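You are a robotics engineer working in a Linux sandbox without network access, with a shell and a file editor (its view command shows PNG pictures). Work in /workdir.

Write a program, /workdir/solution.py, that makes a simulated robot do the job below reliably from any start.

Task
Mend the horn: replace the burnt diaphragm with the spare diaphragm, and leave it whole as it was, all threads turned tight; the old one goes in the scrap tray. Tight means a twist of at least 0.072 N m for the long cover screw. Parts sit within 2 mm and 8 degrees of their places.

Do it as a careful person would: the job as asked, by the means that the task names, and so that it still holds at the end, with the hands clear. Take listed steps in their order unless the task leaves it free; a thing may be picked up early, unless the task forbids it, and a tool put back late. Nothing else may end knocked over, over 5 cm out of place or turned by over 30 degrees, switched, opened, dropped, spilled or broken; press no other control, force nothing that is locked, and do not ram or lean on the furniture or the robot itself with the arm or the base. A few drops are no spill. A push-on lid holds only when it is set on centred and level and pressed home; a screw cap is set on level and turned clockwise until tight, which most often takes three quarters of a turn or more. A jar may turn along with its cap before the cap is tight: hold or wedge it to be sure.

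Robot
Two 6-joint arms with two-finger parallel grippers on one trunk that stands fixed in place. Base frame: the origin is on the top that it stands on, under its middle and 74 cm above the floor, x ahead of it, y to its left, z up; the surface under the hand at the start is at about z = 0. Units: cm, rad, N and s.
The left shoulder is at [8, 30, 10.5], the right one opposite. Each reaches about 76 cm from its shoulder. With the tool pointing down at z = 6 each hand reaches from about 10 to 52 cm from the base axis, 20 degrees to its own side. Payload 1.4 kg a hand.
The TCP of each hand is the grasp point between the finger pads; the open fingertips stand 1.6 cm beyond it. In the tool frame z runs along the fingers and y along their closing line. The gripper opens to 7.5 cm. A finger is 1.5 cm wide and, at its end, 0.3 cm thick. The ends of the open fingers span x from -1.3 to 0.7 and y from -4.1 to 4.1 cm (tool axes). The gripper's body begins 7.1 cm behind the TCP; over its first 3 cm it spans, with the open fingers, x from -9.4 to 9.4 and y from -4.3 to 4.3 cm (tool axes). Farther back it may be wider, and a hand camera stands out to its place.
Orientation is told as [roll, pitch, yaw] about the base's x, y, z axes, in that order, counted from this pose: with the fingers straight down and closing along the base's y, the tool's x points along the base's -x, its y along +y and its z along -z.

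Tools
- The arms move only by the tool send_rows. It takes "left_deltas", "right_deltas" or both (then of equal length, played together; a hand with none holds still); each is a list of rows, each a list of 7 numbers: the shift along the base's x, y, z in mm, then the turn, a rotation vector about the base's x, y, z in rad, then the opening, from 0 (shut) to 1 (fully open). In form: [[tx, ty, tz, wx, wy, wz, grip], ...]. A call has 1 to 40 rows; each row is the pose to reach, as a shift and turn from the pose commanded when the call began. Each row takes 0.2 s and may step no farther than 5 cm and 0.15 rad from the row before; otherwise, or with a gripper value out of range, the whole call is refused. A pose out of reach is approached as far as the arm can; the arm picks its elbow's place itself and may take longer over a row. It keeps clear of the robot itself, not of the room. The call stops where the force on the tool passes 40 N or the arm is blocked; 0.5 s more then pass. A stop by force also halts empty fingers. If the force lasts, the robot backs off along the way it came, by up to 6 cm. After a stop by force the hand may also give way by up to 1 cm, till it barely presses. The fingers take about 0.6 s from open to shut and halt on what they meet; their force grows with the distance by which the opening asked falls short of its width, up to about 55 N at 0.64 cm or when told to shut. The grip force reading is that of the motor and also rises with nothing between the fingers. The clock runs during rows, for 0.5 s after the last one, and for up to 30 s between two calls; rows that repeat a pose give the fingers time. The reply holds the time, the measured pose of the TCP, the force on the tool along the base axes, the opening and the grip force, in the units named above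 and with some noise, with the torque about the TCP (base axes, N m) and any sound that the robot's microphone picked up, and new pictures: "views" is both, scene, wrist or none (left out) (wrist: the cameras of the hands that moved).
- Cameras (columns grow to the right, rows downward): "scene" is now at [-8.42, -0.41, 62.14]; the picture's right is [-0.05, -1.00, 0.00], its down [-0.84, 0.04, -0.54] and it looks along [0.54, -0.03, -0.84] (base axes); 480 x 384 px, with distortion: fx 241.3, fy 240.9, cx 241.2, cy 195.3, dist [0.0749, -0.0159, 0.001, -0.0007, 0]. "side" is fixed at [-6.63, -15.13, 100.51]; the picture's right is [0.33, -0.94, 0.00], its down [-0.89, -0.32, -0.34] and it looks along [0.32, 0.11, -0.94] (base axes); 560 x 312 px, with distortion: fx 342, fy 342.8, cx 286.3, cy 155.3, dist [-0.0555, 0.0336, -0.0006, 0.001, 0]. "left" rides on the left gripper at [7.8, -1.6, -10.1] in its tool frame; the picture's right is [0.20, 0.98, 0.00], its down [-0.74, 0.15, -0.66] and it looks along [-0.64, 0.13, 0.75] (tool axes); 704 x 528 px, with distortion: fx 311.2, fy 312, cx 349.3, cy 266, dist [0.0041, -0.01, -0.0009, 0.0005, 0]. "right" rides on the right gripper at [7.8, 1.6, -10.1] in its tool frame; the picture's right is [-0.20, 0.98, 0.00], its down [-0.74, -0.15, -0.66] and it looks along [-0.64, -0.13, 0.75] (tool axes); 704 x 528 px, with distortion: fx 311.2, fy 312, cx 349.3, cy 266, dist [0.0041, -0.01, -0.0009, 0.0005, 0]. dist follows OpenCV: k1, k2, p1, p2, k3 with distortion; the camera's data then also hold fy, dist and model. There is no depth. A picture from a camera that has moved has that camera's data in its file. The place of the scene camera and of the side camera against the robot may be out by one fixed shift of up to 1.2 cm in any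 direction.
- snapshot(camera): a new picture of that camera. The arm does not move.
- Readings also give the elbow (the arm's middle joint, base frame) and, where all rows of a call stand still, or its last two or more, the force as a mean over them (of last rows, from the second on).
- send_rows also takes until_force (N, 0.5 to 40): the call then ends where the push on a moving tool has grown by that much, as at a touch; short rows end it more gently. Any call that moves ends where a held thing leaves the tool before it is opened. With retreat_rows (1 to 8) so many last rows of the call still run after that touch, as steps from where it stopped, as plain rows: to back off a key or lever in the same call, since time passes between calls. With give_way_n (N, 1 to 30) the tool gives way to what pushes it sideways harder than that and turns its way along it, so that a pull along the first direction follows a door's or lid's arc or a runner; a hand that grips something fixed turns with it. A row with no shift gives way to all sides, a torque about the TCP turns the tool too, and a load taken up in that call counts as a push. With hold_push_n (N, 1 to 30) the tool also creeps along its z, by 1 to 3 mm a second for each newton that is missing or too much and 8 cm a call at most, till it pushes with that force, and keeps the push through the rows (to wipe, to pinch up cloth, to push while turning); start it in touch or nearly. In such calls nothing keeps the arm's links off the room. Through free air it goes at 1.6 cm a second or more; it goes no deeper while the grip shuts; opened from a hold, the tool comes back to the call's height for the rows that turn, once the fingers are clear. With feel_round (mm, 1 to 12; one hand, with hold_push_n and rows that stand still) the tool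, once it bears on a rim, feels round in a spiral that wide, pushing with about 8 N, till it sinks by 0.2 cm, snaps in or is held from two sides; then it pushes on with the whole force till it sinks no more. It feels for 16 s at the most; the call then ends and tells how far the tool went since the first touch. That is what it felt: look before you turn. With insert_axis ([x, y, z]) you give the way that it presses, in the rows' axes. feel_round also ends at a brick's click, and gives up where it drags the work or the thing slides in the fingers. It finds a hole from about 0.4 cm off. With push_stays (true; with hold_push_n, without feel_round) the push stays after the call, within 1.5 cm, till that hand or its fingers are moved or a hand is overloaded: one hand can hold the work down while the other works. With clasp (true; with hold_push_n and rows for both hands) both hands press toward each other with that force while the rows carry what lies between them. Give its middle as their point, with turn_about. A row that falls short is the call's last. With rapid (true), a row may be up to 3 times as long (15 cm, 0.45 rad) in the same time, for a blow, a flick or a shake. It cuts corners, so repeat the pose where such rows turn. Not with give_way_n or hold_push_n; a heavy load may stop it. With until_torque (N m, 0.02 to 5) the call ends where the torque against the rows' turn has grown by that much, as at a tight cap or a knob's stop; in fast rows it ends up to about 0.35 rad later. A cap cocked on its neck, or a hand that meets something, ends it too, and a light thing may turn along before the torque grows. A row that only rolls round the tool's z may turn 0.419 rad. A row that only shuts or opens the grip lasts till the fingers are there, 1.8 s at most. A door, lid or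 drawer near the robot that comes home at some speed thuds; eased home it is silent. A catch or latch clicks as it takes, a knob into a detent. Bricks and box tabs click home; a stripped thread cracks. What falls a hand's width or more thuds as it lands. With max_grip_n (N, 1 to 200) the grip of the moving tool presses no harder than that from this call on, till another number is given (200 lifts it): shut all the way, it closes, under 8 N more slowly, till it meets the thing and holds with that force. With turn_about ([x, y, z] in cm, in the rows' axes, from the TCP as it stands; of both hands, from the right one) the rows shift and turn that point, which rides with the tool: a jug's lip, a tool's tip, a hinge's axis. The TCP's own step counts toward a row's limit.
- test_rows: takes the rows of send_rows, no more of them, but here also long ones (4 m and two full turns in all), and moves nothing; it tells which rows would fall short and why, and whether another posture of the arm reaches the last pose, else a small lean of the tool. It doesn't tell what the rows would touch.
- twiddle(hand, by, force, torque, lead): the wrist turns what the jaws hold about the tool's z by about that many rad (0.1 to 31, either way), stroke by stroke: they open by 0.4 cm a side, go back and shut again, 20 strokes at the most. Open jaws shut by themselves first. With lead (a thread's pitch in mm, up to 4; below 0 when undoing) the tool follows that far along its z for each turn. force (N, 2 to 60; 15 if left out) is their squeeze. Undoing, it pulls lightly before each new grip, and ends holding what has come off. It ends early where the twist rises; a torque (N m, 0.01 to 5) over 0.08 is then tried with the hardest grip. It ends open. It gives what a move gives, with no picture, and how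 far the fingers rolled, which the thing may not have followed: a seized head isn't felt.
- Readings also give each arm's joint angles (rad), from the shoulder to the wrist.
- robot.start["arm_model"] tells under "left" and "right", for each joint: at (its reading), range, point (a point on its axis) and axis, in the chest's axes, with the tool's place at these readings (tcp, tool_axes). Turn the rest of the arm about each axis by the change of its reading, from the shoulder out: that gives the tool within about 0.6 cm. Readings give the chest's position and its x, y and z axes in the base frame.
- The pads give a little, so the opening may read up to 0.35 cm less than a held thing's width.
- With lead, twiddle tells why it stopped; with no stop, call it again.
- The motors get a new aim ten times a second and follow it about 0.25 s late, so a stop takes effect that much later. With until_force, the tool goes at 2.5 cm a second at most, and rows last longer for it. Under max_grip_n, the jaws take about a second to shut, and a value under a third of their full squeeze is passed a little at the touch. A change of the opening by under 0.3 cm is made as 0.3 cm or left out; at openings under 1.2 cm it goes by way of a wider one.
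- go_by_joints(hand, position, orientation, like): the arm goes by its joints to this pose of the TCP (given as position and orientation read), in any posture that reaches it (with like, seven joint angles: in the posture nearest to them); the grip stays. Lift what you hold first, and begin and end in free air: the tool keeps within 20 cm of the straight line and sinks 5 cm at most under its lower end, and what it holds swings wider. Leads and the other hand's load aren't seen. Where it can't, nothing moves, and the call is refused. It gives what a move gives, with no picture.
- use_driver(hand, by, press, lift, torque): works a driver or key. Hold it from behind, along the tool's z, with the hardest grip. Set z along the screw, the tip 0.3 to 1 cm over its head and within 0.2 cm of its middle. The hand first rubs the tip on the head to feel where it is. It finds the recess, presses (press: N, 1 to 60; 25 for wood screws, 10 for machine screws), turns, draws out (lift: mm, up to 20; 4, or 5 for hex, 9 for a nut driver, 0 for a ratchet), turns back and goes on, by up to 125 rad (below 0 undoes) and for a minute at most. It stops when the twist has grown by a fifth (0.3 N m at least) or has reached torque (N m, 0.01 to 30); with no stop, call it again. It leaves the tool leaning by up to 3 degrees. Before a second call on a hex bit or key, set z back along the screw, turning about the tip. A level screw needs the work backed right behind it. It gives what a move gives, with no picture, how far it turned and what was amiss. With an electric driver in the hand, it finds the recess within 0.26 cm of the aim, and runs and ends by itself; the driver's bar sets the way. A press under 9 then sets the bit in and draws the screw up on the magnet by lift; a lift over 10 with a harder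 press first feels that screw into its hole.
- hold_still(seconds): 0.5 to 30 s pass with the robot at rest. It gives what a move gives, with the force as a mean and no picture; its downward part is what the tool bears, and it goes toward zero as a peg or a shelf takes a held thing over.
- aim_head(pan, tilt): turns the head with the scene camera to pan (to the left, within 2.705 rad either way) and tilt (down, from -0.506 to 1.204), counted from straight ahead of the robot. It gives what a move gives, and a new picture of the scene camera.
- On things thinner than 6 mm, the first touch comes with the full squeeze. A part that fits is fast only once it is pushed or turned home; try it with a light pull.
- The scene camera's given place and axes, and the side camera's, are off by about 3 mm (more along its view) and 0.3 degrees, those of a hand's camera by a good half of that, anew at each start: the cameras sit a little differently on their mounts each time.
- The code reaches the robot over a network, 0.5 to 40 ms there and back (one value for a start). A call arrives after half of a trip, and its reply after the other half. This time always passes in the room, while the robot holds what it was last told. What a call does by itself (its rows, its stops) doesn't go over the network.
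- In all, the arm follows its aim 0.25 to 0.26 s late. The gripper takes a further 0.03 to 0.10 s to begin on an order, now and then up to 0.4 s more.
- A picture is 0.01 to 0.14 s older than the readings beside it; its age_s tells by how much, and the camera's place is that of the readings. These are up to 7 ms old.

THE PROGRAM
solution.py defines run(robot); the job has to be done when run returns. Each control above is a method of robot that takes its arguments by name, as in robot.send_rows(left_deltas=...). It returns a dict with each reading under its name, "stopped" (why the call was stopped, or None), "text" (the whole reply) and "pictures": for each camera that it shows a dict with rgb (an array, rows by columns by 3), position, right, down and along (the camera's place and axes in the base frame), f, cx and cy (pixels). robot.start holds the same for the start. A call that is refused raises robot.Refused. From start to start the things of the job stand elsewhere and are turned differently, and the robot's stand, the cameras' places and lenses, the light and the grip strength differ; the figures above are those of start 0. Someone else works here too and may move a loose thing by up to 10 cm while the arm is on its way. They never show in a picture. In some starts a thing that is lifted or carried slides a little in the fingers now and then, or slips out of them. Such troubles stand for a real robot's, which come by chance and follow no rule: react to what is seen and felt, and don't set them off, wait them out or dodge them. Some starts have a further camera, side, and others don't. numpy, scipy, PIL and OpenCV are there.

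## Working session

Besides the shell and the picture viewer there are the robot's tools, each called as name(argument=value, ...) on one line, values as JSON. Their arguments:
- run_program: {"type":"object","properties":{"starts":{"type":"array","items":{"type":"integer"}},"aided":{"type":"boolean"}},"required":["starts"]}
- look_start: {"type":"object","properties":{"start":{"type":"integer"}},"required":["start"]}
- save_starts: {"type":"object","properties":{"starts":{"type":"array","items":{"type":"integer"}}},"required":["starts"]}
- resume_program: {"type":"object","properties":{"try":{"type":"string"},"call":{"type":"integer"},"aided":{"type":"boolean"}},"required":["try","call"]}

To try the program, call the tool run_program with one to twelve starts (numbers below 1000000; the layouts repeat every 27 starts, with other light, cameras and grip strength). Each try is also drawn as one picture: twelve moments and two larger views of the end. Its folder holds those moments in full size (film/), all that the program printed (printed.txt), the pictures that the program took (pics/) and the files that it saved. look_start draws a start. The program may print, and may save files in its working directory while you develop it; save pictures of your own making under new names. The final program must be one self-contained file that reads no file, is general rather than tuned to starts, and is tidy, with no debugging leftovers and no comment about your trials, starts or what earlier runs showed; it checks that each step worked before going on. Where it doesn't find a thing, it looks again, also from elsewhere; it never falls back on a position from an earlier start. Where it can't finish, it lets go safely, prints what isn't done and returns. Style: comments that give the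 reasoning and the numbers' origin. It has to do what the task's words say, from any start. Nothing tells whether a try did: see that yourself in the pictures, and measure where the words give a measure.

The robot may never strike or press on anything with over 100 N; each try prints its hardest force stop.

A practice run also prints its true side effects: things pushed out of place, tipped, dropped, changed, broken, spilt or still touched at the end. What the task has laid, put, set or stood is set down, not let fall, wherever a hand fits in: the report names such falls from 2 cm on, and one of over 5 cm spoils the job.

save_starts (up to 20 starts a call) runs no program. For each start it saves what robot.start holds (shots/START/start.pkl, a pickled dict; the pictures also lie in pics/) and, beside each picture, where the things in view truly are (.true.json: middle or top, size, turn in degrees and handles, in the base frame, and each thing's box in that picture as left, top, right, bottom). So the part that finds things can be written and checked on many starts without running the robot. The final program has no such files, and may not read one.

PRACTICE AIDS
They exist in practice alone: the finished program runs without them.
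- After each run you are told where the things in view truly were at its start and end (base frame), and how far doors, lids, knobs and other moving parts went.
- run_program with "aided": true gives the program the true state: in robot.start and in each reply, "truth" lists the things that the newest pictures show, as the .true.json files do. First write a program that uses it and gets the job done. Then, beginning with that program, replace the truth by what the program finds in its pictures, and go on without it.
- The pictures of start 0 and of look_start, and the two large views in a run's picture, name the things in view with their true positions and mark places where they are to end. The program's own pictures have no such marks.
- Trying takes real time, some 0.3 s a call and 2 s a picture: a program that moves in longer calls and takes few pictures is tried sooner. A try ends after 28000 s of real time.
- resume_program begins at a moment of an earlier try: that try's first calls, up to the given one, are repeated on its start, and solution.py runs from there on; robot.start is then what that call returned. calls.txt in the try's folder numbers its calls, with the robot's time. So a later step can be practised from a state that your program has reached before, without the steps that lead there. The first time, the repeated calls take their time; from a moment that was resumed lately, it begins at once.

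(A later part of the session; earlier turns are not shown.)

```bash
cd /workdir && cat src/c_arm.py
```

```text
# ---------------------------------------------------------------- what is known of the arms and things

class GiveUp(Exception):
    """A step that can't be finished."""


class Dropped(GiveUp):
    """A held thing has left the fingers."""


class HeldDown(GiveUp):
    """The cover doesn't come up because a screw is in its thread."""


class Belief:
    """One Kalman filter over the errors of both arms' readings and the poses of the things."""

    def __init__(self):
        self.members, self.cov = [], np.zeros((0, 0))

    def join(self, member, spread):
        """Take in a member with independent errors of that spread; gives its place in the filter."""
        place = slice(len(self.cov), len(self.cov) + len(spread))
        self.cov = np.pad(self.cov, (0, len(spread)))
        self.cov[place, place] = np.diag(np.square(spread))
        self.members.append(member)
        return place

    def update(self, G, doubt, step, doubt_after):
        """Take in a fit that moved the six numbers G @ errors by step and narrowed their doubt."""
        gain = self.cov @ G.T @ np.linalg.inv(doubt)
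        self.cov -= gain @ (doubt - doubt_after) @ gain.T
        self.cov = (self.cov + self.cov.T) / 2
        change = gain @ step
        for member in self.members:
            member.correct(change[member.place])


def carried(A, B):
    """The matrix that turns a nudge of pose A into that of a pose B which rides on it."""
    D = inv(B) @ A
    R = D[:3, :3]
    return np.block([[R, np.cross(D[:3, 3], R.T).T], [np.zeros((3, 3)), R]])


class Thing:
    """A thing with its model. It stands in the room, or rides on a holder: a hand or another thing."""

    def __init__(self, belief, name, solids):
        self.belief, self.name, self.solids = belief, name, solids
        self.corners = np.vstack([solid.corners() for solid in solids])
        self.holder, self.local, self.last_seen = None, None, None
        self.place = belief.join(self, np.zeros(6))

    @property
    def pose(self):
        return self.local if self.holder is None else self.holder.pose @ self.local

    @property
    def found(self):
        return self.local is not None and getattr(self.holder, 'found', True)

    def correct(self, change):
        if self.local is not None:
            self.local = nudge(self.local, change)

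    def slopes(self):
        """The nudge of its pose for each error in the filter."""
        G = np.zeros((6, len(self.belief.cov)))
        G[:, self.place] = np.eye(6)
        return G if self.holder is None else G + carried(self.holder.pose, self.pose) @ self.holder.slopes()

    def put(self, pose, spread, holder=None):
        """Forget what was known: it is within spread of pose, in its holder's axes if it has one."""
        self.holder, self.local = holder, pose
        self.belief.cov[self.place], self.belief.cov[:, self.place] = 0, 0
        self.loosen(spread)

    def hand_to(self, holder):
        """From now on it rides on holder (None: it stands), from where it is believed to be."""
        pose, G = self.pose, self.slopes()
        if holder is not None:
            G = G - carried(holder.pose, pose) @ holder.slopes()
        F = np.eye(len(self.belief.cov))
        F[self.place] = G
        self.belief.cov = F @ self.belief.cov @ F.T
        self.holder, self.local = holder, pose if holder is None else inv(holder.pose) @ pose

    def scatter(self, spread, in_fingers=False):
        """The covariance of a move of that spread, in its own axes or in its hand's about the pinch."""
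        A = carried(shift(*PINCH), self.local) if in_fingers else np.eye(6)
        return A * np.square(spread) @ A.T

    def loosen(self, spread, in_fingers=False):
        self.belief.cov[self.place, self.place] += self.scatter(spread, in_fingers)


# ---------------------------------------------------------------- the arms

SHOULDER = np.eye(6)[1]
PINCH = np.array([0, 0, 1.2])       # the middle of the finger pads in the tool's axes
WRIST = np.array([-4.4, 0, -16.6])  # where the last two joints' axes meet


def hand_spheres(mirror, width, tips):
    """Spheres (x, y, z, radius in the tool's axes) that fill fingers, body, camera and wrist."""
    spheres = [(x, y, -8.7, 1.7) for x in (-7.8, -5.4, -3, -.8) for y in (-2.8, 0, 2.8)]
    spheres += [(7.8, 1.6 * mirror, -10.1, 3), (3.5, 0, -12, 2.5), (-4.4, 0, -12.5, 4.5), (-4.4, 0, -17, 5.5)]
    for z in (1.6, -.6, -2.6, -4.6, -6.4)[0 if tips else 1:]:
        # A finger is a wedge that widens by 0.93 cm and thickens by 0.27 cm for each cm from its tip.
        back, radius = -.8 - .93 * (1.8 - z), .15 + .135 * (1.8 - z)
        spheres += [(x, side * (width / 2 + radius), z, radius) for side in (-1, 1)
                    for x in np.linspace(back + radius, .7 - radius, int(-back / 2) + 2)]
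    return np.array(spheres)


class Arm:
    """One arm: where its hand truly is, and how to get it to a pose in spite of its soft joints."""

    # A joint moves only once its aim leads it by about this much (measured in small steps).
    PLAY = np.array([6.5, 13, 12, 7, 5, 5]) * 1e-3
    # No weight rests on the first joint's gear, so the arm trails that motor by this much (seen by camera).
    BACKLASH = .0025
    # Stiffness in N cm / rad, from how far each joint gives under the driver's weight.
    STIFFNESS = np.array([80, 80, 80, 10, 10, 10]) * 100.
    COUNT = .0015       # a turn below this can't be told from none
    SHORT = 14          # nearer the shoulder than this, its arc meets the table at over 30 degrees from plumb

    def __init__(self, robot, belief, side):
        self.robot, self.belief, self.side = robot, belief, side
        self.mirror = 1 if side == 'right' else -1
        model = robot.start['arm_model'][side]
        chest = frame(np.array(robot.start['chest axes']).T, robot.start['chest position'])
        self.joints = [k for k, axis in enumerate(model['axis']) if any(axis)]
        self.zero, self.limits, points, axes = (np.array(model[k], float)[self.joints]
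                                                for k in ('at', 'range', 'point', 'axis'))
        self.points = apply(chest, points)
        self.axes = axes @ chest[:3, :3].T / np.linalg.norm(axes, axis=1, keepdims=True)
        u, _, vt = np.linalg.svd(np.array(model['tool_axes'], float).T)
        self.home = chest @ frame(u @ vt, model['tcp'])
        # Each joint truly stands at its reading + an offset + a share of its travel + a give under load
        # + a share of its backlash.
        self.errors = np.zeros(24)
        self.place = belief.join(self, np.r_[[.015, .025, .025, .045, .045, .045], [.02] * 6, [5e-5] * 6, [.4] * 6])
        self.forces = {}        # name: (point in the tool's axes, force of the hand on it in the base's axes)
        self.other, self.held, self.held_width = None, None, 0.
        self.q, self.slack, self.trim = self.zero, np.zeros(6), np.zeros(6)
        self.read(robot.start)
        self.opening, self.aim = min(1., self.width / 7.5), self.q + self.slack
        view = View(robot.start['pictures'][side])
        self.mount = fit_mount(view, inv(self.chain(self.q)[0]) @ view.pose, self.mirror, self.width)

    def read(self, reply, aims=()):
        # The joints read in steps of 0.1 degree; the pose, read to 0.1 mm and 1 mrad, refines them.
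        q = np.array(reply[self.side + '_joint angles'])[self.joints]
        roll, pitch, yaw = reply[self.side + '_orientation']
        turn = rot(yaw * UP) @ rot([0, pitch, 0]) @ rot([roll, 0, 0]) @ np.diag([-1., 1., -1.])
        T, J = self.chain(q)
        weight = np.r_[[.006] * 3, [.0004] * 3] ** -2
        miss = gap(T, frame(turn, reply[self.side + '_position']))
        q = q + np.linalg.solve(J.T * weight @ J + np.eye(6) / .0006 ** 2, J.T * weight @ miss)
        # The aims on the way here tell on which side of the backlash the arm was left.
        swing, before = self.q[0], self.slack[0]
        for aim in aims:
            swing = np.clip(swing, *(aim[0] - self.trim[0] + self.PLAY[0] * np.array([-1, 1])))
        self.slack[0] = np.clip(q[0] - swing, -self.BACKLASH, self.BACKLASH)
        q = q - self.slack
        # What the error model leaves out grows with the way travelled.
        self.loosen(.004 * np.sqrt(abs(q - self.q)) + .15 * abs(self.slack[0] - before) * np.eye(6)[0])
        self.q, self.width, self.reply = q, reply[self.side + '_gripper_width'], reply

    def correct(self, change):
        self.errors += change

    def loosen(self, spread):
        """Allow for a change of that spread in the joints' offsets."""
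        offsets = self.place.start + np.arange(6)
        self.belief.cov[offsets, offsets] += np.square(spread)

    def links(self, q):
        """The tool's pose at joint angles q, and a point and the axis of each joint."""
        T, points, axes = np.eye(4), [], []
        for point, axis, turn in zip(self.points, self.axes, q - self.zero):
            points.append(apply(T, point))
            axes.append(T[:3, :3] @ axis)
            R = rot(axis * turn)
            T = T @ frame(R, point - R @ point)
        return T @ self.home, np.array(points), np.array(axes)

    def chain(self, q):
        """The tool's pose at joint angles q, and its nudge for each joint's turn."""
        T, points, axes = self.links(q)
        return T, np.vstack([(np.cross(axes, T[:3, 3] - points) @ T[:3, :3]).T, (axes @ T[:3, :3]).T])

    def torques(self, q):
        if not self.forces:
            return np.zeros(6)
        T, J = self.chain(q)
        local = [(point, T[:3, :3].T @ force) for point, force in self.forces.values()]
        return J.T @ sum(np.r_[force, np.cross(point, force)] for point, force in local)

    def terms(self, q):
        return np.array([np.ones(6), q - self.zero, self.torques(q), self.slack])

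    def angles(self, q):
        return q + (self.errors.reshape(4, 6) * self.terms(q)).sum(0)

    def truly(self, q):
        return self.chain(self.angles(q))

    @property
    def pose(self):
        return self.truly(self.q)[0]

    def slopes(self):
        G = np.zeros((6, len(self.belief.cov)))
        J = self.truly(self.q)[1]
        G[:, self.place] = np.hstack([J * term for term in self.terms(self.q)])
        return G

    def solve(self, goal, q=None):
        """The readings at which the hand truly is at goal, or None if it is out of reach."""
        q = self.q if q is None else q
        weight = np.r_[1, 1, 1, 20, 20, 20]
        for _ in range(12):
            T, J = self.truly(q)
            miss, J = gap(T, goal) * weight, J * weight[:, None]
            if np.linalg.norm(miss) < .003:
                return q
            step = np.linalg.solve(J.T @ J + .05 * np.eye(6), J.T @ miss)
            # 0.05 rad short of the limits leaves room for the aim to lead the joint.
            q = np.clip(q + step / max(1, abs(step).max() / .5), self.limits[:, 0] + .05, self.limits[:, 1] - .05)
        return None

    def bearing(self, point):
        """The heading from the arm's foot to a point."""
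        return np.arctan2(point[1] - self.points[0, 1], point[0] - self.points[0, 0])

    def range_of(self, pose):
        """The level distance from the arm's foot to a pose."""
        return np.linalg.norm(pose[:2, 3] - self.points[0, :2])

    def folded(self, bearing):
        """Readings with the hand 18 cm out and 28 cm up, leaning by 45 degrees: above all on the table."""
        return np.array([bearing * self.mirror, -.68, 1.75, 1.29, np.pi / 2, 0])

    def reach(self, goal):
        """Like solve, but whatever the arm's present posture.

        The first guess is in closed form, from the arm model's build: the shoulder lies 2 cm ahead of
        the foot, three links of 26.4, 25.2 and 7.4 cm swing in one plane, and they end in the wrist.
        """
        wrist = apply(goal, WRIST)
        bearing = self.bearing(wrist)
        R = rot(-bearing * UP) @ goal[:3, :3] * [-1, 1, -1]
        pitch, roll, spin = np.arctan2(R[0, 2], R[2, 2]), np.arcsin(R[1, 2].clip(-1, 1)), np.arctan2(R[1, 0], R[1, 1])
        out = np.linalg.norm((wrist - self.points[0])[:2]) - 2 + 7.4 * np.sin(pitch)
        up = wrist[2] - self.points[1, 2] + 7.4 * np.cos(pitch)
        cosine = (out ** 2 + up ** 2 - 26.4 ** 2 - 25.2 ** 2) / (2 * 26.4 * 25.2)
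        bend = np.arccos(np.clip(cosine, -1, .99))
        shoulder = np.arctan2(out, up) - np.arctan2(25.2 * np.sin(bend), 26.4 + 25.2 * np.cos(bend))
        q = np.array([bearing * self.mirror, shoulder, bend + .24, np.pi + pitch - shoulder - bend - .24,
                      np.pi / 2 + roll * self.mirror, -spin * self.mirror])
        if cosine > 1.05 or (q < self.limits[:, 0] - .05).any() or (q > self.limits[:, 1] + .05).any():
            return None
        return self.solve(goal, q)

    def spheres(self, q, hand, upper_arm=False):
        """The spheres of hand, and spheres along the arm, in the base's axes."""
        T, joints, _ = self.links(self.angles(q))
        arm = [np.linspace(joints[k], joints[k + 1], 7) for k in ((1, 2) if upper_arm else (2,))]
        return np.vstack([np.c_[apply(T, hand[:, :3]), hand[:, 3]], np.c_[np.vstack(arm), [5.] * 7 * len(arm)]])

    def hand(self, load=True):
        spheres = hand_spheres(self.mirror, self.width, True)
        if self.held and load:
            corners = apply(self.held.local, self.held.corners)
            spheres = np.vstack([spheres, np.c_[corners, np.zeros(len(corners))]])
        return spheres

    def strain(self, q):
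        return self.torques(q) / self.STIFFNESS

    def rows(self, start, stop, pace):
        """The number of even steps from start to stop in each of which the hand shifts and turns by less than pace."""
        speeds = np.array([self.chain(at)[1] @ (stop - start) for at in np.linspace(start, stop, 3)])
        return int((np.linalg.norm(speeds.reshape(3, 2, 3), axis=2) / pace).max()) + 1

    def deltas(self, aims):
        """Joint aims as the robot's rows."""
        base = self.chain(self.aim)[0]
        rows = [[*10 * (T[:3, 3] - base[:3, 3]), *rotvec(T[:3, :3] @ base[:3, :3].T), self.opening]
                for T, _ in map(self.chain, aims)]
        return {self.side + '_deltas': np.array(rows).tolist()}

    def permits(self, goal):
        """Whether the robot's guard against meeting itself lets the hand come down to goal."""
        aims = [self.reach(shift(z=rise) @ goal) for rise in (5, 0)]
        return all(aim is not None for aim in aims) and 'short' not in self.robot.test_rows(**self.deltas(aims))['text']

    def send(self, aims, **options):
        """Play rows through these joint aims. False if the robot cut the move short."""
        # A row may step 5 cm and 0.15 rad at most, so longer steps are split.
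        aims = [aim for a, b in zip([self.aim, *aims], aims)
                for aim in np.linspace(a, b, self.rows(a, b, (4.5, .135)) + 1)[1:]]
        for first in range(0, len(aims), 40):
            some = aims[first:first + 40]
            reply = self.robot.send_rows(**self.deltas(some), **options)
            self.read(reply, [] if reply['stopped'] else some)
            self.aim = some[-1]
            for arm in (self, self.other) if reply['stopped'] else ():
                # After a stop the robot aims both arms at where they stand.
                arm.aim = arm.q + arm.slack
            self.other.read(reply)
            if self.held and self.width < self.held_width - .8:
                raise Dropped(f'the {self.held.name} slipped out of the {self.side} hand')
            if self.reply['stopped']:
                return False
            if 'out of reach' in self.reply['text'] and abs(self.lead()).max() > .03:
                self.aim = self.rest()
                return False
        return True

    def lead(self):
        return self.aim - self.q - self.trim - self.strain(self.q)

    def rest(self):
        """The aim that pulls on no joint, so that none slips."""
        return self.aim - self.lead() + self.slack

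    def follow(self, route):
        """Lead the joints through route, each aim ahead by the play in the joint's direction."""
        aims, lead, last, run = [], np.clip(self.lead(), -self.PLAY, self.PLAY), self.q, np.zeros(6)
        for q in route:
            step = np.where(abs(q - last) > self.COUNT / 2, q - last, 0)
            run = np.where(step * run < 0, 0, run) + step
            lead, last = np.where(step, np.sign(step) * self.PLAY, lead), last + step
            aims.append(last + lead + self.trim + self.strain(q))
        if not self.send(aims):
            return False
        # A joint that has run freely should trail its aim by just the play; what is left over is an offset.
        excess = np.clip(self.lead() - np.sign(run) * self.PLAY, -self.PLAY, self.PLAY)
        self.trim += .3 * excess * (abs(run) > 10 * self.COUNT)
        return True

    def glide(self, stops, pace=2.5):
        """Move through these readings, the hand pace cm a row at most."""
        route, q = [], self.q
        for stop in stops:
            rows = self.rows(q, stop, (pace, .04 * pace))
            # The first row is split as it also takes up the play, the last so that the joints catch up.
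            steps = [.4, *range(1, rows), *(rows - np.array([.4, .15, .04, 0]))]
            route += [q + (stop - q) * step / rows for step in steps]
            q = stop
        return self.follow(route)

    def go(self, goal, pace=1.5):
        """A short move to a pose."""
        stop = self.solve(goal)
        if stop is None:
            raise GiveUp(f'the {self.side} hand can not reach {goal[:3, 3].round(1)}')
        return self.glide([stop], pace)

    def settle(self, goal, within, turn, point=PINCH, tries=10):
        """Correct till a point (tool axes) is within those bounds (base axes) of its place at goal.

        Each joint that is moved lands a reading step or two off, and more if it has to turn back,
        so of all sets of joints the one is moved that promises the smallest miss.
        """
        scale, drag = 1 / np.r_[within, [turn] * 3], 0
        for attempt in range(tries + 1):
            T, J = self.truly(self.q)
            weights = np.kron(np.eye(2), T[:3, :3]) * scale[:, None]
            J = weights @ carried(T, T @ shift(*point)) @ J
            miss = weights @ gap(T @ shift(*point), goal @ shift(*point))
            if abs(miss).max() < 1 or attempt == tries:
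                return abs(miss).max() < 1
            lead, options = self.lead() - drag, []
            for chosen in list(itertools.product((0, 1), repeat=6))[1:]:
                A = J * chosen
                step = np.linalg.solve(A.T @ A + np.eye(6) / .03 ** 2, A.T @ miss)
                slack = abs(np.sign(step) * self.PLAY - lead)
                scatter = (A ** 2).sum(0) @ (.5 * self.COUNT + .06 * slack) ** 2
                options.append((np.sum((miss - A @ step) ** 2) + scatter, chosen, step))
            _, chosen, step = min(options)
            eased, before = np.clip(lead, -.6 * self.PLAY, .6 * self.PLAY), self.q
            self.send([self.aim - lead + np.where(chosen, .85 * step + np.sign(step) * self.PLAY, eased)] * 2)
            if self.reply['stopped']:
                return False
            # A joint that stuck, or trails by more than the play, is led by that much more next time.
            lead, moved = self.lead() - drag, self.q - before
            way = np.sign(moved) * (abs(moved) > 1.5 * self.COUNT) * chosen
            excess = np.where(way, .5 * (lead - way * self.PLAY), lead - np.clip(lead, -self.PLAY, self.PLAY))
            drag += np.clip(excess, -self.PLAY, self.PLAY)

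    def lever(self, q, point):
        """How far a point (tool axes) rises for each rad of the shoulder."""
        T, J = self.truly(q)
        return T[2, :3] @ (carried(T, T @ shift(*point)) @ J)[:3, 1]

    def above(self, goal, rise, point=PINCH):
        """The pose from which a dip of that much ends at goal."""
        q = self.reach(goal)
        if q is None or abs(self.lever(q, point)) < self.SHORT:
            return shift(z=rise) @ goal
        return self.truly(q + SHOULDER * rise / self.lever(q, point))[0]

    def dip(self, rise, point=PINCH):
        """Raise or lower a point (tool axes) by the shoulder alone; gives how far it fell short.

        The shoulder is about level with the work, so this is a nearly plumb move, and as the other
        joints stay at rest it has none of their sideways scatter. It pushes with some 5 N at most.
        It takes the last 5 mm in two further steps so as not to overshoot.
        """
        lever, start = self.lever(self.q, point), self.q
        if abs(lever) < self.SHORT:
            plumb = shift(z=rise) @ self.pose
            self.go(plumb, pace=.8)
            return (plumb - self.pose)[2, 3] * np.sign(rise)
        goal, way = self.q[1] + rise / lever, np.sign(rise / lever)
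        aim = self.rest() + SHOULDER * way * self.PLAY[1]
        for share in (max(.5, 1 - .5 / max(abs(rise), .01)), .7, 1):
            turn = share * (goal - self.q[1])
            if turn * way < self.COUNT / 2:
                break
            rows = np.linspace(0, turn, int(abs(turn * lever) / .4) + 2)[1:]
            if not self.send([aim + SHOULDER * row for row in [*rows, rows[-1]]]) or way * self.lead()[1] > .035:
                break
            # Another joint that has crept meanwhile is drawn back.
            aim = np.where(SHOULDER, self.aim, self.rest() + 2 * (start - self.q))
        return (goal - self.q[1]) * way * abs(lever)

    def grip(self, width, **options):
        self.opening = float(np.clip(width / 7.5, 0, 1))
        # Under a force limit the fingers may still be on their way when a call ends.
        for _ in range(5):
            before = self.width
            self.send([self.rest()] * 3, **options)
            if min(abs(self.width - width), abs(self.width - before)) < .15:
                break

    def let_go(self, width, gently=False):
        """Open the hand; if gently, the squeeze is eased off first, so that a light part isn't flicked away."""
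        self.held, self.forces = None, {}
        if gently:
            self.grip(self.width + .1)
        self.grip(width)

    def release(self, width):
        """Let go of a load that hangs free. The aim stays, or the wrist would sag by 3 mm before the fingers open."""
        self.held, self.forces, self.opening = None, {}, width / 7.5
        self.send([self.aim] * 3)
        self.grip(width)

    def view(self):
        self.send([self.aim], views='wrist')
        view = View(self.reply['pictures'][self.side])
        hide_gripper(view, self.mount, self.mirror, self.width)
        view.pose = self.pose @ self.mount
        return view
```

```bash
cd /workdir && head -5 runs/093_start334/calls.txt && grep -n "max_grip" runs/093_start334/calls.txt | cut -c1-220 | head -40; echo; grep -n "max_grip" runs/093_start336/calls.txt | cut -c1-220 | head -40; ls runs/093_start334/pics | grep png | tr '\n' ' '
```

```text
1 1.6 s send_rows
2 6.2 s send_rows
3 7.3 s send_rows
4 8.8 s send_rows
5 13.5 s send_rows

000_left.png 000_right.png 000_scene.png 000_side.png 012_scene.png 016_left.png 020_right.png 023_right.png 027_right.png 029_right.png 032_right.png 042_right.png 046_right.png 058_right.png 062_right.png 066_right.png 069_right.png 070_right.png 072_right.png 074_right.png 077_right.png 085_right.png 091_right.png 094_left.png 097_right.png 100_left.png 103_left.png 108_left.png 113_left.png 124_left.png 129_left.png 131_right.png 133_left.png 137_left.png 142_left.png 148_left.png 159_left.png 164_left.png 166_right.png 169_left.png 172_left.png 176_left.png 182_left.png 192_left.png 198_left.png 203_left.png 205_left.png 207_left.png 213_left.png 218_left.png 220_left.png 231_left.png 236_left.png 238_left.png 240_left.png 248_left.png 251_left.png 261_left.png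 265_left.png 268_left.png 274_left.png 275_left.png 278_left.png 281_left.png 287_left.png 288_left.png 291_left.png 294_left.png 299_left.png 300_left.png 302_left.png 306_left.png 312_left.png 313_left.png 315_left.png 318_left.png 321_left.png 323_left.png 344_left.png 345_left.png 347_left.png 350_left.png 354_scene.png 357_left.png 360_left.png 363_scene.png 366_left.png 369_left.png 373_scene.png 375_left.png 377_left.png 380_scene.png 382_left.png 384_left.png 386_left.png 388_left.png 389_left.png 390_left.png 391_left.png 392_left.png 393_left.png 397_right.png 398_right.png 400_right.png 418_left.png 421_left.png 424_scene.png 428_left.png 430_left.png 435_scene.png 439_left.png 441_left.png 446_scene.png 448_left.png 450_right.png 452_left.png 454_right.png 457_left.png 459_right.png 
```

```bash
cd /workdir && cat dev/harness.py; cat dev/lg.sh; cat dev/mont.py
```

```text
from lib import *
import functools,traceback
TN={'horn':('speaker horn',0),'cover':('blue driver cover',0),'ring':('ring',0),'burnt diaphragm':('burnt diaphragm',0),'spare diaphragm':('spare diaphragm',0),
    'driver':('electric cross screwdriver shaft',0),'tool block':('tool block',0),'scrap tray':('scrap tray',0),'pad':('pink',0),'screw block':('screw block',0),'bottle':('spirit',0)}
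class Rec:
    def __init__(s,r,n=0): s.r=r; s.start=r.start; s.Refused=r.Refused; s.last=dict(r.start); s.n=n; s.pic={}
    def __getattr__(s,k):
        if k.startswith('__') or k=='r': raise AttributeError(k)
        f=getattr(s.r,k)
        def g(**kw):
            o=f(**kw); s.last={**s.last,**o}; s.n+=1
            for c,p in (o.get('pictures') or {}).items(): s.pic=dict(n=s.n,k=s.pic.get('k',-1)+1,cam=c,meta={k:v for k,v in p.items() if k!='rgb'})
            if o.get('stopped'): print('   !! STOPPED',s.n,k,o['stopped'])
            for l in o['text'].split('\n'):
                if k not in('test_rows','snapshot') and l.strip() and not l.startswith(('left_','right_','left joints','right joints','chest','head','t:','picture')): print('   ##',s.n,l[:250])
            return o
        return g
def true_of(L,name):
    for t in L.get('truth') or []:
        if TN[name][0] in t['name'] and not(name=='ring' and 'ring' not in t['name'].split()): return t
def err(job,t):
    x=true_of(job.robot.last,t.name)
    if not x or not t.found: return ''
    P=t.pose
    if t.name=='driver': return 'ERR %s mm tilt %s'%(((P[:3,3]-x['pivot'])*10).round(1),((P[:2,2]-x['axis'][:2])*57).round(1))
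    mid={'horn':(0,0,4.15),'cover':(.44,0,2),'ring':(0,0,.45),'tool block':(0,0,3.5),'scrap tray':(0,0,1.5),'pad':(0,0,.4),'screw block':(0,0,1.3),'bottle':(0,0,4.1)}.get(t.name,(0,0,.8))
    return 'ERR %s mm yaw %.0f tilt %s'%(((apply(P,mid)-x['centre'])*10).round(1),np.degrees(wrap(yaw_of(P)-np.radians(x['yaw']+(0 if t.name=='tool block' else 90)))),x.get('tilt'))
_Fit=Fit; LAST=[]
import lib
class SpyFit(_Fit):
    def __init__(s,view,solids,guess,doubt,others=(),start=None):
        _Fit.__init__(s,view,solids,guess,doubt,others,start); s.args=(guess,doubt); LAST.append(s)
lib.Fit=SpyFit
DEPTH=[0]
def short(x):
    if isinstance(x,Arm): return x.side
    if isinstance(x,Thing): return x.name
    if isinstance(x,np.ndarray): return str((x[:3,3] if x.shape==(4,4) else x).round(2))
    if isinstance(x,(float,np.floating)): return '%.2f'%x
    if isinstance(x,Grip): return '%s h%.2f t%.2f'%(x.arm.side,heading_of(x.pose),np.arctan2(x.pose[:2,2]@[np.cos(heading_of(x.pose)),np.sin(heading_of(x.pose))],-x.pose[2,2]))
    if isinstance(x,list) and len(x)>4: return '[%d]'%len(x)
    if isinstance(x,(list,tuple)): return '('+','.join(short(y) for y in x)+')'
    if isinstance(x,View): return 'view'
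    return str(x)[:40]
def traced(cls,name,result=False):
    f=getattr(cls,name)
    @functools.wraps(f)
    def g(s,*a,**k):
        tag=(s.side+'.' if isinstance(s,Arm) else '')+name+'('+', '.join(short(x) for x in a)+')'
        if not result: print(' '*DEPTH[0]+'>',tag,'#%d t%.0f'%(s.robot.n,s.robot.last['t']),flush=True)
        DEPTH[0]+=1; n0=s.robot.n
        try: r=f(s,*a,**k)
        finally: DEPTH[0]-=1
        if result:
            x=''
            if isinstance(s,Arm): x='at %s w %.2f F %s calls %d'%(s.pose[:3,3],s.width,s.reply[s.side+'_ft_force'],s.robot.n-n0)
            if name=='on_screw': x=s.tip_from(a[0])
            if name=='sits': x=(gap(s.seat_of(a[0]),a[0].pose)*[10,10,10,57,57,57]).round(1)
            if name=='cover_comes_free': x=(gap(s.seat_of(s.cover),s.cover.pose)*[10,10,10,57,57,57]).round(1)
            if name=='search' and r: x='%s yaw %.0f %s'%(a[1].pose[:3,3],np.degrees(yaw_of(a[1].pose)),err(s,a[1]))
            print(' '*DEPTH[0]+'=',tag,short(r),x)
        elif r is not None and name not in('overview',): print(' '*DEPTH[0]+'<',name,short(r))
        return r
    setattr(cls,name,g)
for n in ('overview','hunt','inspect','pick','set_down','seat','recover','park_part','scrap','install','aim_driver','sink_tip','run_driver','line_up','drive','stand_back'):
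    if n!='stand_back': traced(Job,n)
for n in ('search','waiting_place','drives_in','on_screw','cover_comes_free','sits','in_horn','screw_play'): traced(Job,n,True)
for n in ('settle','dip','grip'): traced(Arm,n,True)
_fit=Job.fit
def fit(job,view,arm,thing,*a,**k):
    cam=inv(arm.pose@arm.mount); poses={t.name:cam@t.pose for t in job.known()}
    if k.get('again'): print(' '*DEPTH[0]+'TURN again')
    LAST.clear(); r=_fit(job,view,arm,thing,*a,**k)
    if not LAST: return r
    F=LAST[0]; guess,doubt=F.args; wide=0; n=job.robot.pic['n']
    for j,W in enumerate(LAST[1:]):
        if W.sound() and W.count>1.2*F.count+3: F=W; wide=2 if W.prior[5,5]-doubt[5,5]>.009 else 1
    print(' '*DEPTH[0]+('.' if r else 'X')+' wM'[wide],n,arm.side[0],thing.name,'%.2f/%d'%(F.share,F.count),'step',(gap(guess,F.pose)*[10,10,10,57,57,57]).round(1),'sd',(np.sqrt(np.diag(doubt))*[10,10,10,57,57,57]).round(1),err(job,thing))
    os.makedirs('fits',exist_ok=True); tag='fits/%03d_%s%s'%(n,thing.name.split()[0],'b' if a else '')
    cv2.imwrite(tag+'.jpg',draw(view,F,sc=2,pad=40))
    pickle.dump(dict(pic=job.robot.pic,hidden=np.packbits(view.hidden),guess=guess,doubt=doubt,poses=poses,name=thing.name,ok=r,cam=inv(cam),fit=F.pose,truth=job.robot.last.get('truth'),width=arm.width,mount=arm.mount),open(tag+'.pkl','wb'))
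    LAST.clear(); return r
Job.fit=fit
_st=Job.see_turn
def see_turn(job,arm,thing,*a):
    P=thing.pose; r=_st(job,arm,thing,*a); g=gap(P,thing.pose)
    if abs(g[5])>.05: print('[turn] %s %s'%(thing.name,(g*[10,10,10,57,57,57]).round(0)),err(job,thing))
    return r
Job.see_turn=see_turn
_press=Job.press
def press(job,*F):
    _press(job,*F); L=job.robot.last
    print(' '*DEPTH[0]+'p',F,'tip',min((job.tip_from(k) for k in range(3)),key=lambda v:abs(v[:2]).sum()),'F',L['right_ft_force'],L['right_ft_torque'])
Job.press=press
_send=Arm.send
def send(a,aims,**o):
    q0,a0,s0=a.q.copy(),a.aim.copy(),a.slack[0]
    try: return _send(a,aims,**o)
    finally:
        with open('sends.jsonl','a') as f: f.write(json.dumps(dict(n=a.robot.n,side=a.side,q0=q0.tolist(),a0=a0.tolist(),aims=np.array(aims).tolist(),q=a.q.tolist(),slack=a.slack[0],err=a.errors.tolist(),trim=a.trim.tolist(),strain=a.strain(a.q).tolist(),t=a.reply['t'],F=a.reply[a.side+'_ft_force'],w=a.width))+'\n')
Arm.send=send
_rel=Arm.release
def release(a,w):
    print('[release] call',a.robot.n,file=open('release.txt','a')); _rel(a,w)
Arm.release=release
def save(job,name):
    r=job.robot; job.robot=None; keep=[a.reply for a in job.arms]
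    for a in job.arms: a.robot=None; a.reply={k:v for k,v in a.reply.items() if k!='pictures'}
    pickle.dump((job,r.n),open(name,'wb')); job.robot=r
    for a,k in zip(job.arms,keep): a.robot=r; a.reply=k
def load(robot,path):
    job,n=pickle.load(open(path,'rb')); job.robot=Rec(robot,n)
    for a in job.arms: a.robot=job.robot
    for k,v in (('fallen',set()),('knocked',False),('swung',np.eye(4)),('failed',[]),('blocked',[]),('left_end',job.horn.pose[1,3]+61.5)):
        if not hasattr(job,k): setattr(job,k,v)
    for t in job.things.values():
        t.solids=MODELS[t.name]
        if not hasattr(t,'last_seen'): t.last_seen=t.pose if t.found else None
    job.left.other,job.right.other=job.right,job.left
    return job
def main(robot,*a,**k):
    out=sys.stdout
    with open('log.txt','w',buffering=1) as f, contextlib.redirect_stdout(f): job=main_(robot,*a,**k)
    L=open('log.txt').read().split('\n'); c=collections.Counter(l.strip()[:2] for l in L)
    for l in L:
        if l.startswith(('FAILED','=== DONE','[')) or 'slipped' in l: print(l[:200])
    print('X',c['X '],'M',c['.M'],'pick False',sum('< pick False' in l for l in L),'seat False',sum('< seat False' in l for l in L),'sink',sum('> sink_tip' in l for l in L),'run_driver',sum('> run_driver' in l for l in L),'hunt',sum('> hunt' in l for l in L))
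def main_(robot,state=None,first=0,last=99):
    job=load(robot,state) if state else Job(Rec(robot)); t0=time.time()
    steps=job.steps()
    for k,(name,step) in enumerate(steps):
        if k<first: continue
        save(job,'s%d.pkl'%k); print('=== STEP',k,name,'call',job.robot.n,'t',job.robot.last['t'],'real %.0f'%(time.time()-t0),flush=True)
        if k==1: print('[end] %.1f'%(job.left_end-job.horn.pose[1,3]-62))
        if k>last: return job
        try: step()
        except Exception as e:
            print('FAILED',name,repr(e)); print(''.join(traceback.format_tb(e.__traceback__)[-6:]) if not isinstance(e,GiveUp) else [f.name for f in traceback.extract_tb(e.__traceback__) if f.name!='g']); return job
    print('=== DONE call',job.robot.n,'t',job.robot.last['t'],'real %.0f'%(time.time()-t0))
    return job
def load_fit(path):
    d=pickle.load(open(path,'rb')); run=os.path.dirname(os.path.dirname(path)); p=d['pic']
    k=p['k'] if 'k' in p else sorted({int(os.path.basename(x)[:3]) for x in glob.glob(run+'/fits/*.pkl')}).index(p['n'])
    f=sorted((x for x in glob.glob(run+'/pics/*.png') if not os.path.basename(x).startswith('000')),key=lambda x:int(os.path.basename(x).split('_')[0]))[k]
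    v=View({**p['meta'],'rgb':cv2.imread(f)[:,:,::-1]}); v.hidden=np.unpackbits(d['hidden']).reshape(v.hidden.shape)>0; v.pose=d['cam']; d['others']=[(MODELS[n],T) for n,T in d['poses'].items() if n!=d['name']]
    return v,d
# usage: lg.sh RUN [from-step] [to-step]  brief log
f=/workdir/runs/$1/log.txt; [ -f $f ] || f=/workdir/runs/$1/printed.txt
sed -n "/=== STEP ${2:-0} /,/=== STEP ${3:-99} /p" $f | cut -c1-${W:-170}
import cv2,sys,numpy as np
# usage: mont.py out cols scale rot(0/1) files...   file may be path:x0,y0,x1,y1
out,cols,sc,rot=sys.argv[1],int(sys.argv[2]),float(sys.argv[3]),int(sys.argv[4])
ims=[]
for f in sys.argv[5:]:
    p=f.split(':'); im=cv2.imread(p[0])
    if len(p)>1:
        x0,y0,x1,y1=map(int,p[1].split(',')); im=im[y0:y1,x0:x1]
    if rot: im=im[::-1,::-1]
    im=cv2.resize(im,None,fx=sc,fy=sc,interpolation=cv2.INTER_CUBIC if sc>1 else cv2.INTER_AREA)
    cv2.putText(im,p[0].split('/')[-1][:-4],(4,14),0,.5,(0,255,255),1)
    ims.append(im)
h=max(i.shape[0] for i in ims);w=max(i.shape[1] for i in ims)
rows=(len(ims)+cols-1)//cols
M=np.zeros((rows*h,cols*w,3),np.uint8)
for k,i in enumerate(ims): M[k//cols*h:k//cols*h+i.shape[0],k%cols*w:k%cols*w+i.shape[1]]=i
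cv2.imwrite(out,M)
```

```bash
cd /workdir && P=runs/093_start334/pics; python dev/mont.py v/a.png 4 0.9 1 $(for n in 238 240 248 251 261 265 268 274 275 278 281 287; do echo $P/${n}_left.png:170,100,530,400; done); ls runs/093_start336/pics | grep png | tr '\n' ' '
```

```text
000_left.png 000_right.png 000_scene.png 000_side.png 012_scene.png 017_left.png 022_right.png 027_left.png 031_left.png 033_left.png 036_left.png 046_left.png 049_left.png 061_left.png 065_left.png 069_right.png 072_right.png 073_right.png 075_right.png 077_right.png 080_right.png 089_right.png 095_right.png 097_left.png 101_right.png 104_left.png 107_left.png 113_left.png 118_left.png 129_left.png 135_left.png 137_right.png 139_left.png 143_left.png 149_left.png 155_left.png 166_left.png 171_left.png 173_right.png 176_left.png 179_left.png 190_left.png 195_left.png 206_left.png 211_left.png 217_left.png 219_left.png 221_left.png 227_left.png 231_left.png 233_left.png 244_left.png 249_left.png 251_left.png 253_left.png 261_left.png 269_left.png 271_left.png 275_scene.png 277_left.png 280_left.png 282_scene.png 284_left.png 286_left.png 289_left.png 291_left.png 294_scene.png 296_left.png 298_left.png 301_scene.png 303_left.png 305_left.png 307_scene.png 309_left.png 311_left.png 313_left.png 316_right.png 317_right.png 319_right.png 339_left.png 342_left.png 345_scene.png 348_left.png 350_left.png 354_scene.png 357_left.png 359_left.png 362_scene.png 364_left.png 366_right.png 369_left.png 372_left.png 375_scene.png 377_left.png 379_right.png 381_left.png 383_right.png 386_left.png 388_left.png 391_left.png 
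```

View /workdir/v/a.png

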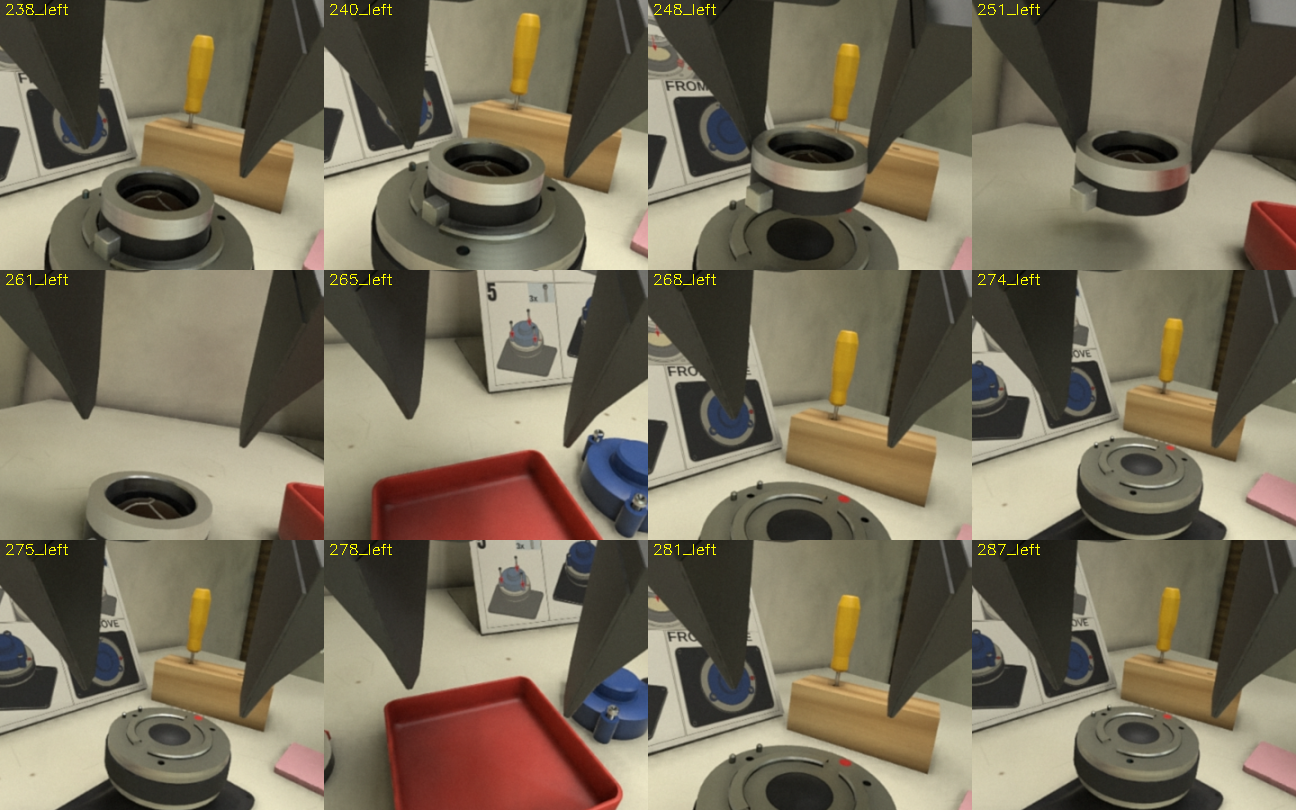

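```bash
cd /workdir && P=runs/093_start336/pics; python dev/mont.py v/a.png 4 0.9 1 $(for n in 249 251 253 261 ; do echo $P/${n}_left.png:170,100,530,400; done) && python dev/mont.py v/b.png 4 0.46 1 $(for n in 269 271 277 280 309 311 313 339; do echo $P/${n}_left.png; done) && python -c "
import cv2,numpy as np
a=cv2.imread('v/a.png');b=cv2.imread('v/b.png');w=max(a.shape[1],b.shape[1])
cv2.imwrite('v/a.png',np.vstack([np.pad(x,((0,0),(0,w-x.shape[1]),(0,0))) for x in (a,b)]))"; sed -n 205,235p runs/093_start336/calls.txt | tr '\n' ';'
```

```text
205 339.0 s send_rows;206 339.9 s send_rows;207 340.9 s send_rows;208 341.6 s send_rows;209 343.6 s send_rows;210 348.1 s send_rows;211 349.2 s send_rows;212 349.9 s send_rows;213 352.5 s send_rows;214 353.2 s send_rows;215 355.5 s send_rows;216 356.2 s send_rows;217 357.4 s send_rows;218 358.3 s send_rows;219 360.1 s send_rows;220 361.2 s send_rows;221 363.3 s send_rows;222 364.2 s send_rows;223 365.1 s send_rows;224 365.8 s send_rows;225 368.0 s send_rows;226 369.1 s send_rows;227 371.2 s send_rows;228 372.1 s send_rows;229 373.1 s send_rows;230 375.5 s send_rows;231 376.2 s send_rows;232 382.1 s send_rows;233 382.8 s send_rows;234 391.6 s send_rows;235 394.3 s send_rows;
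```

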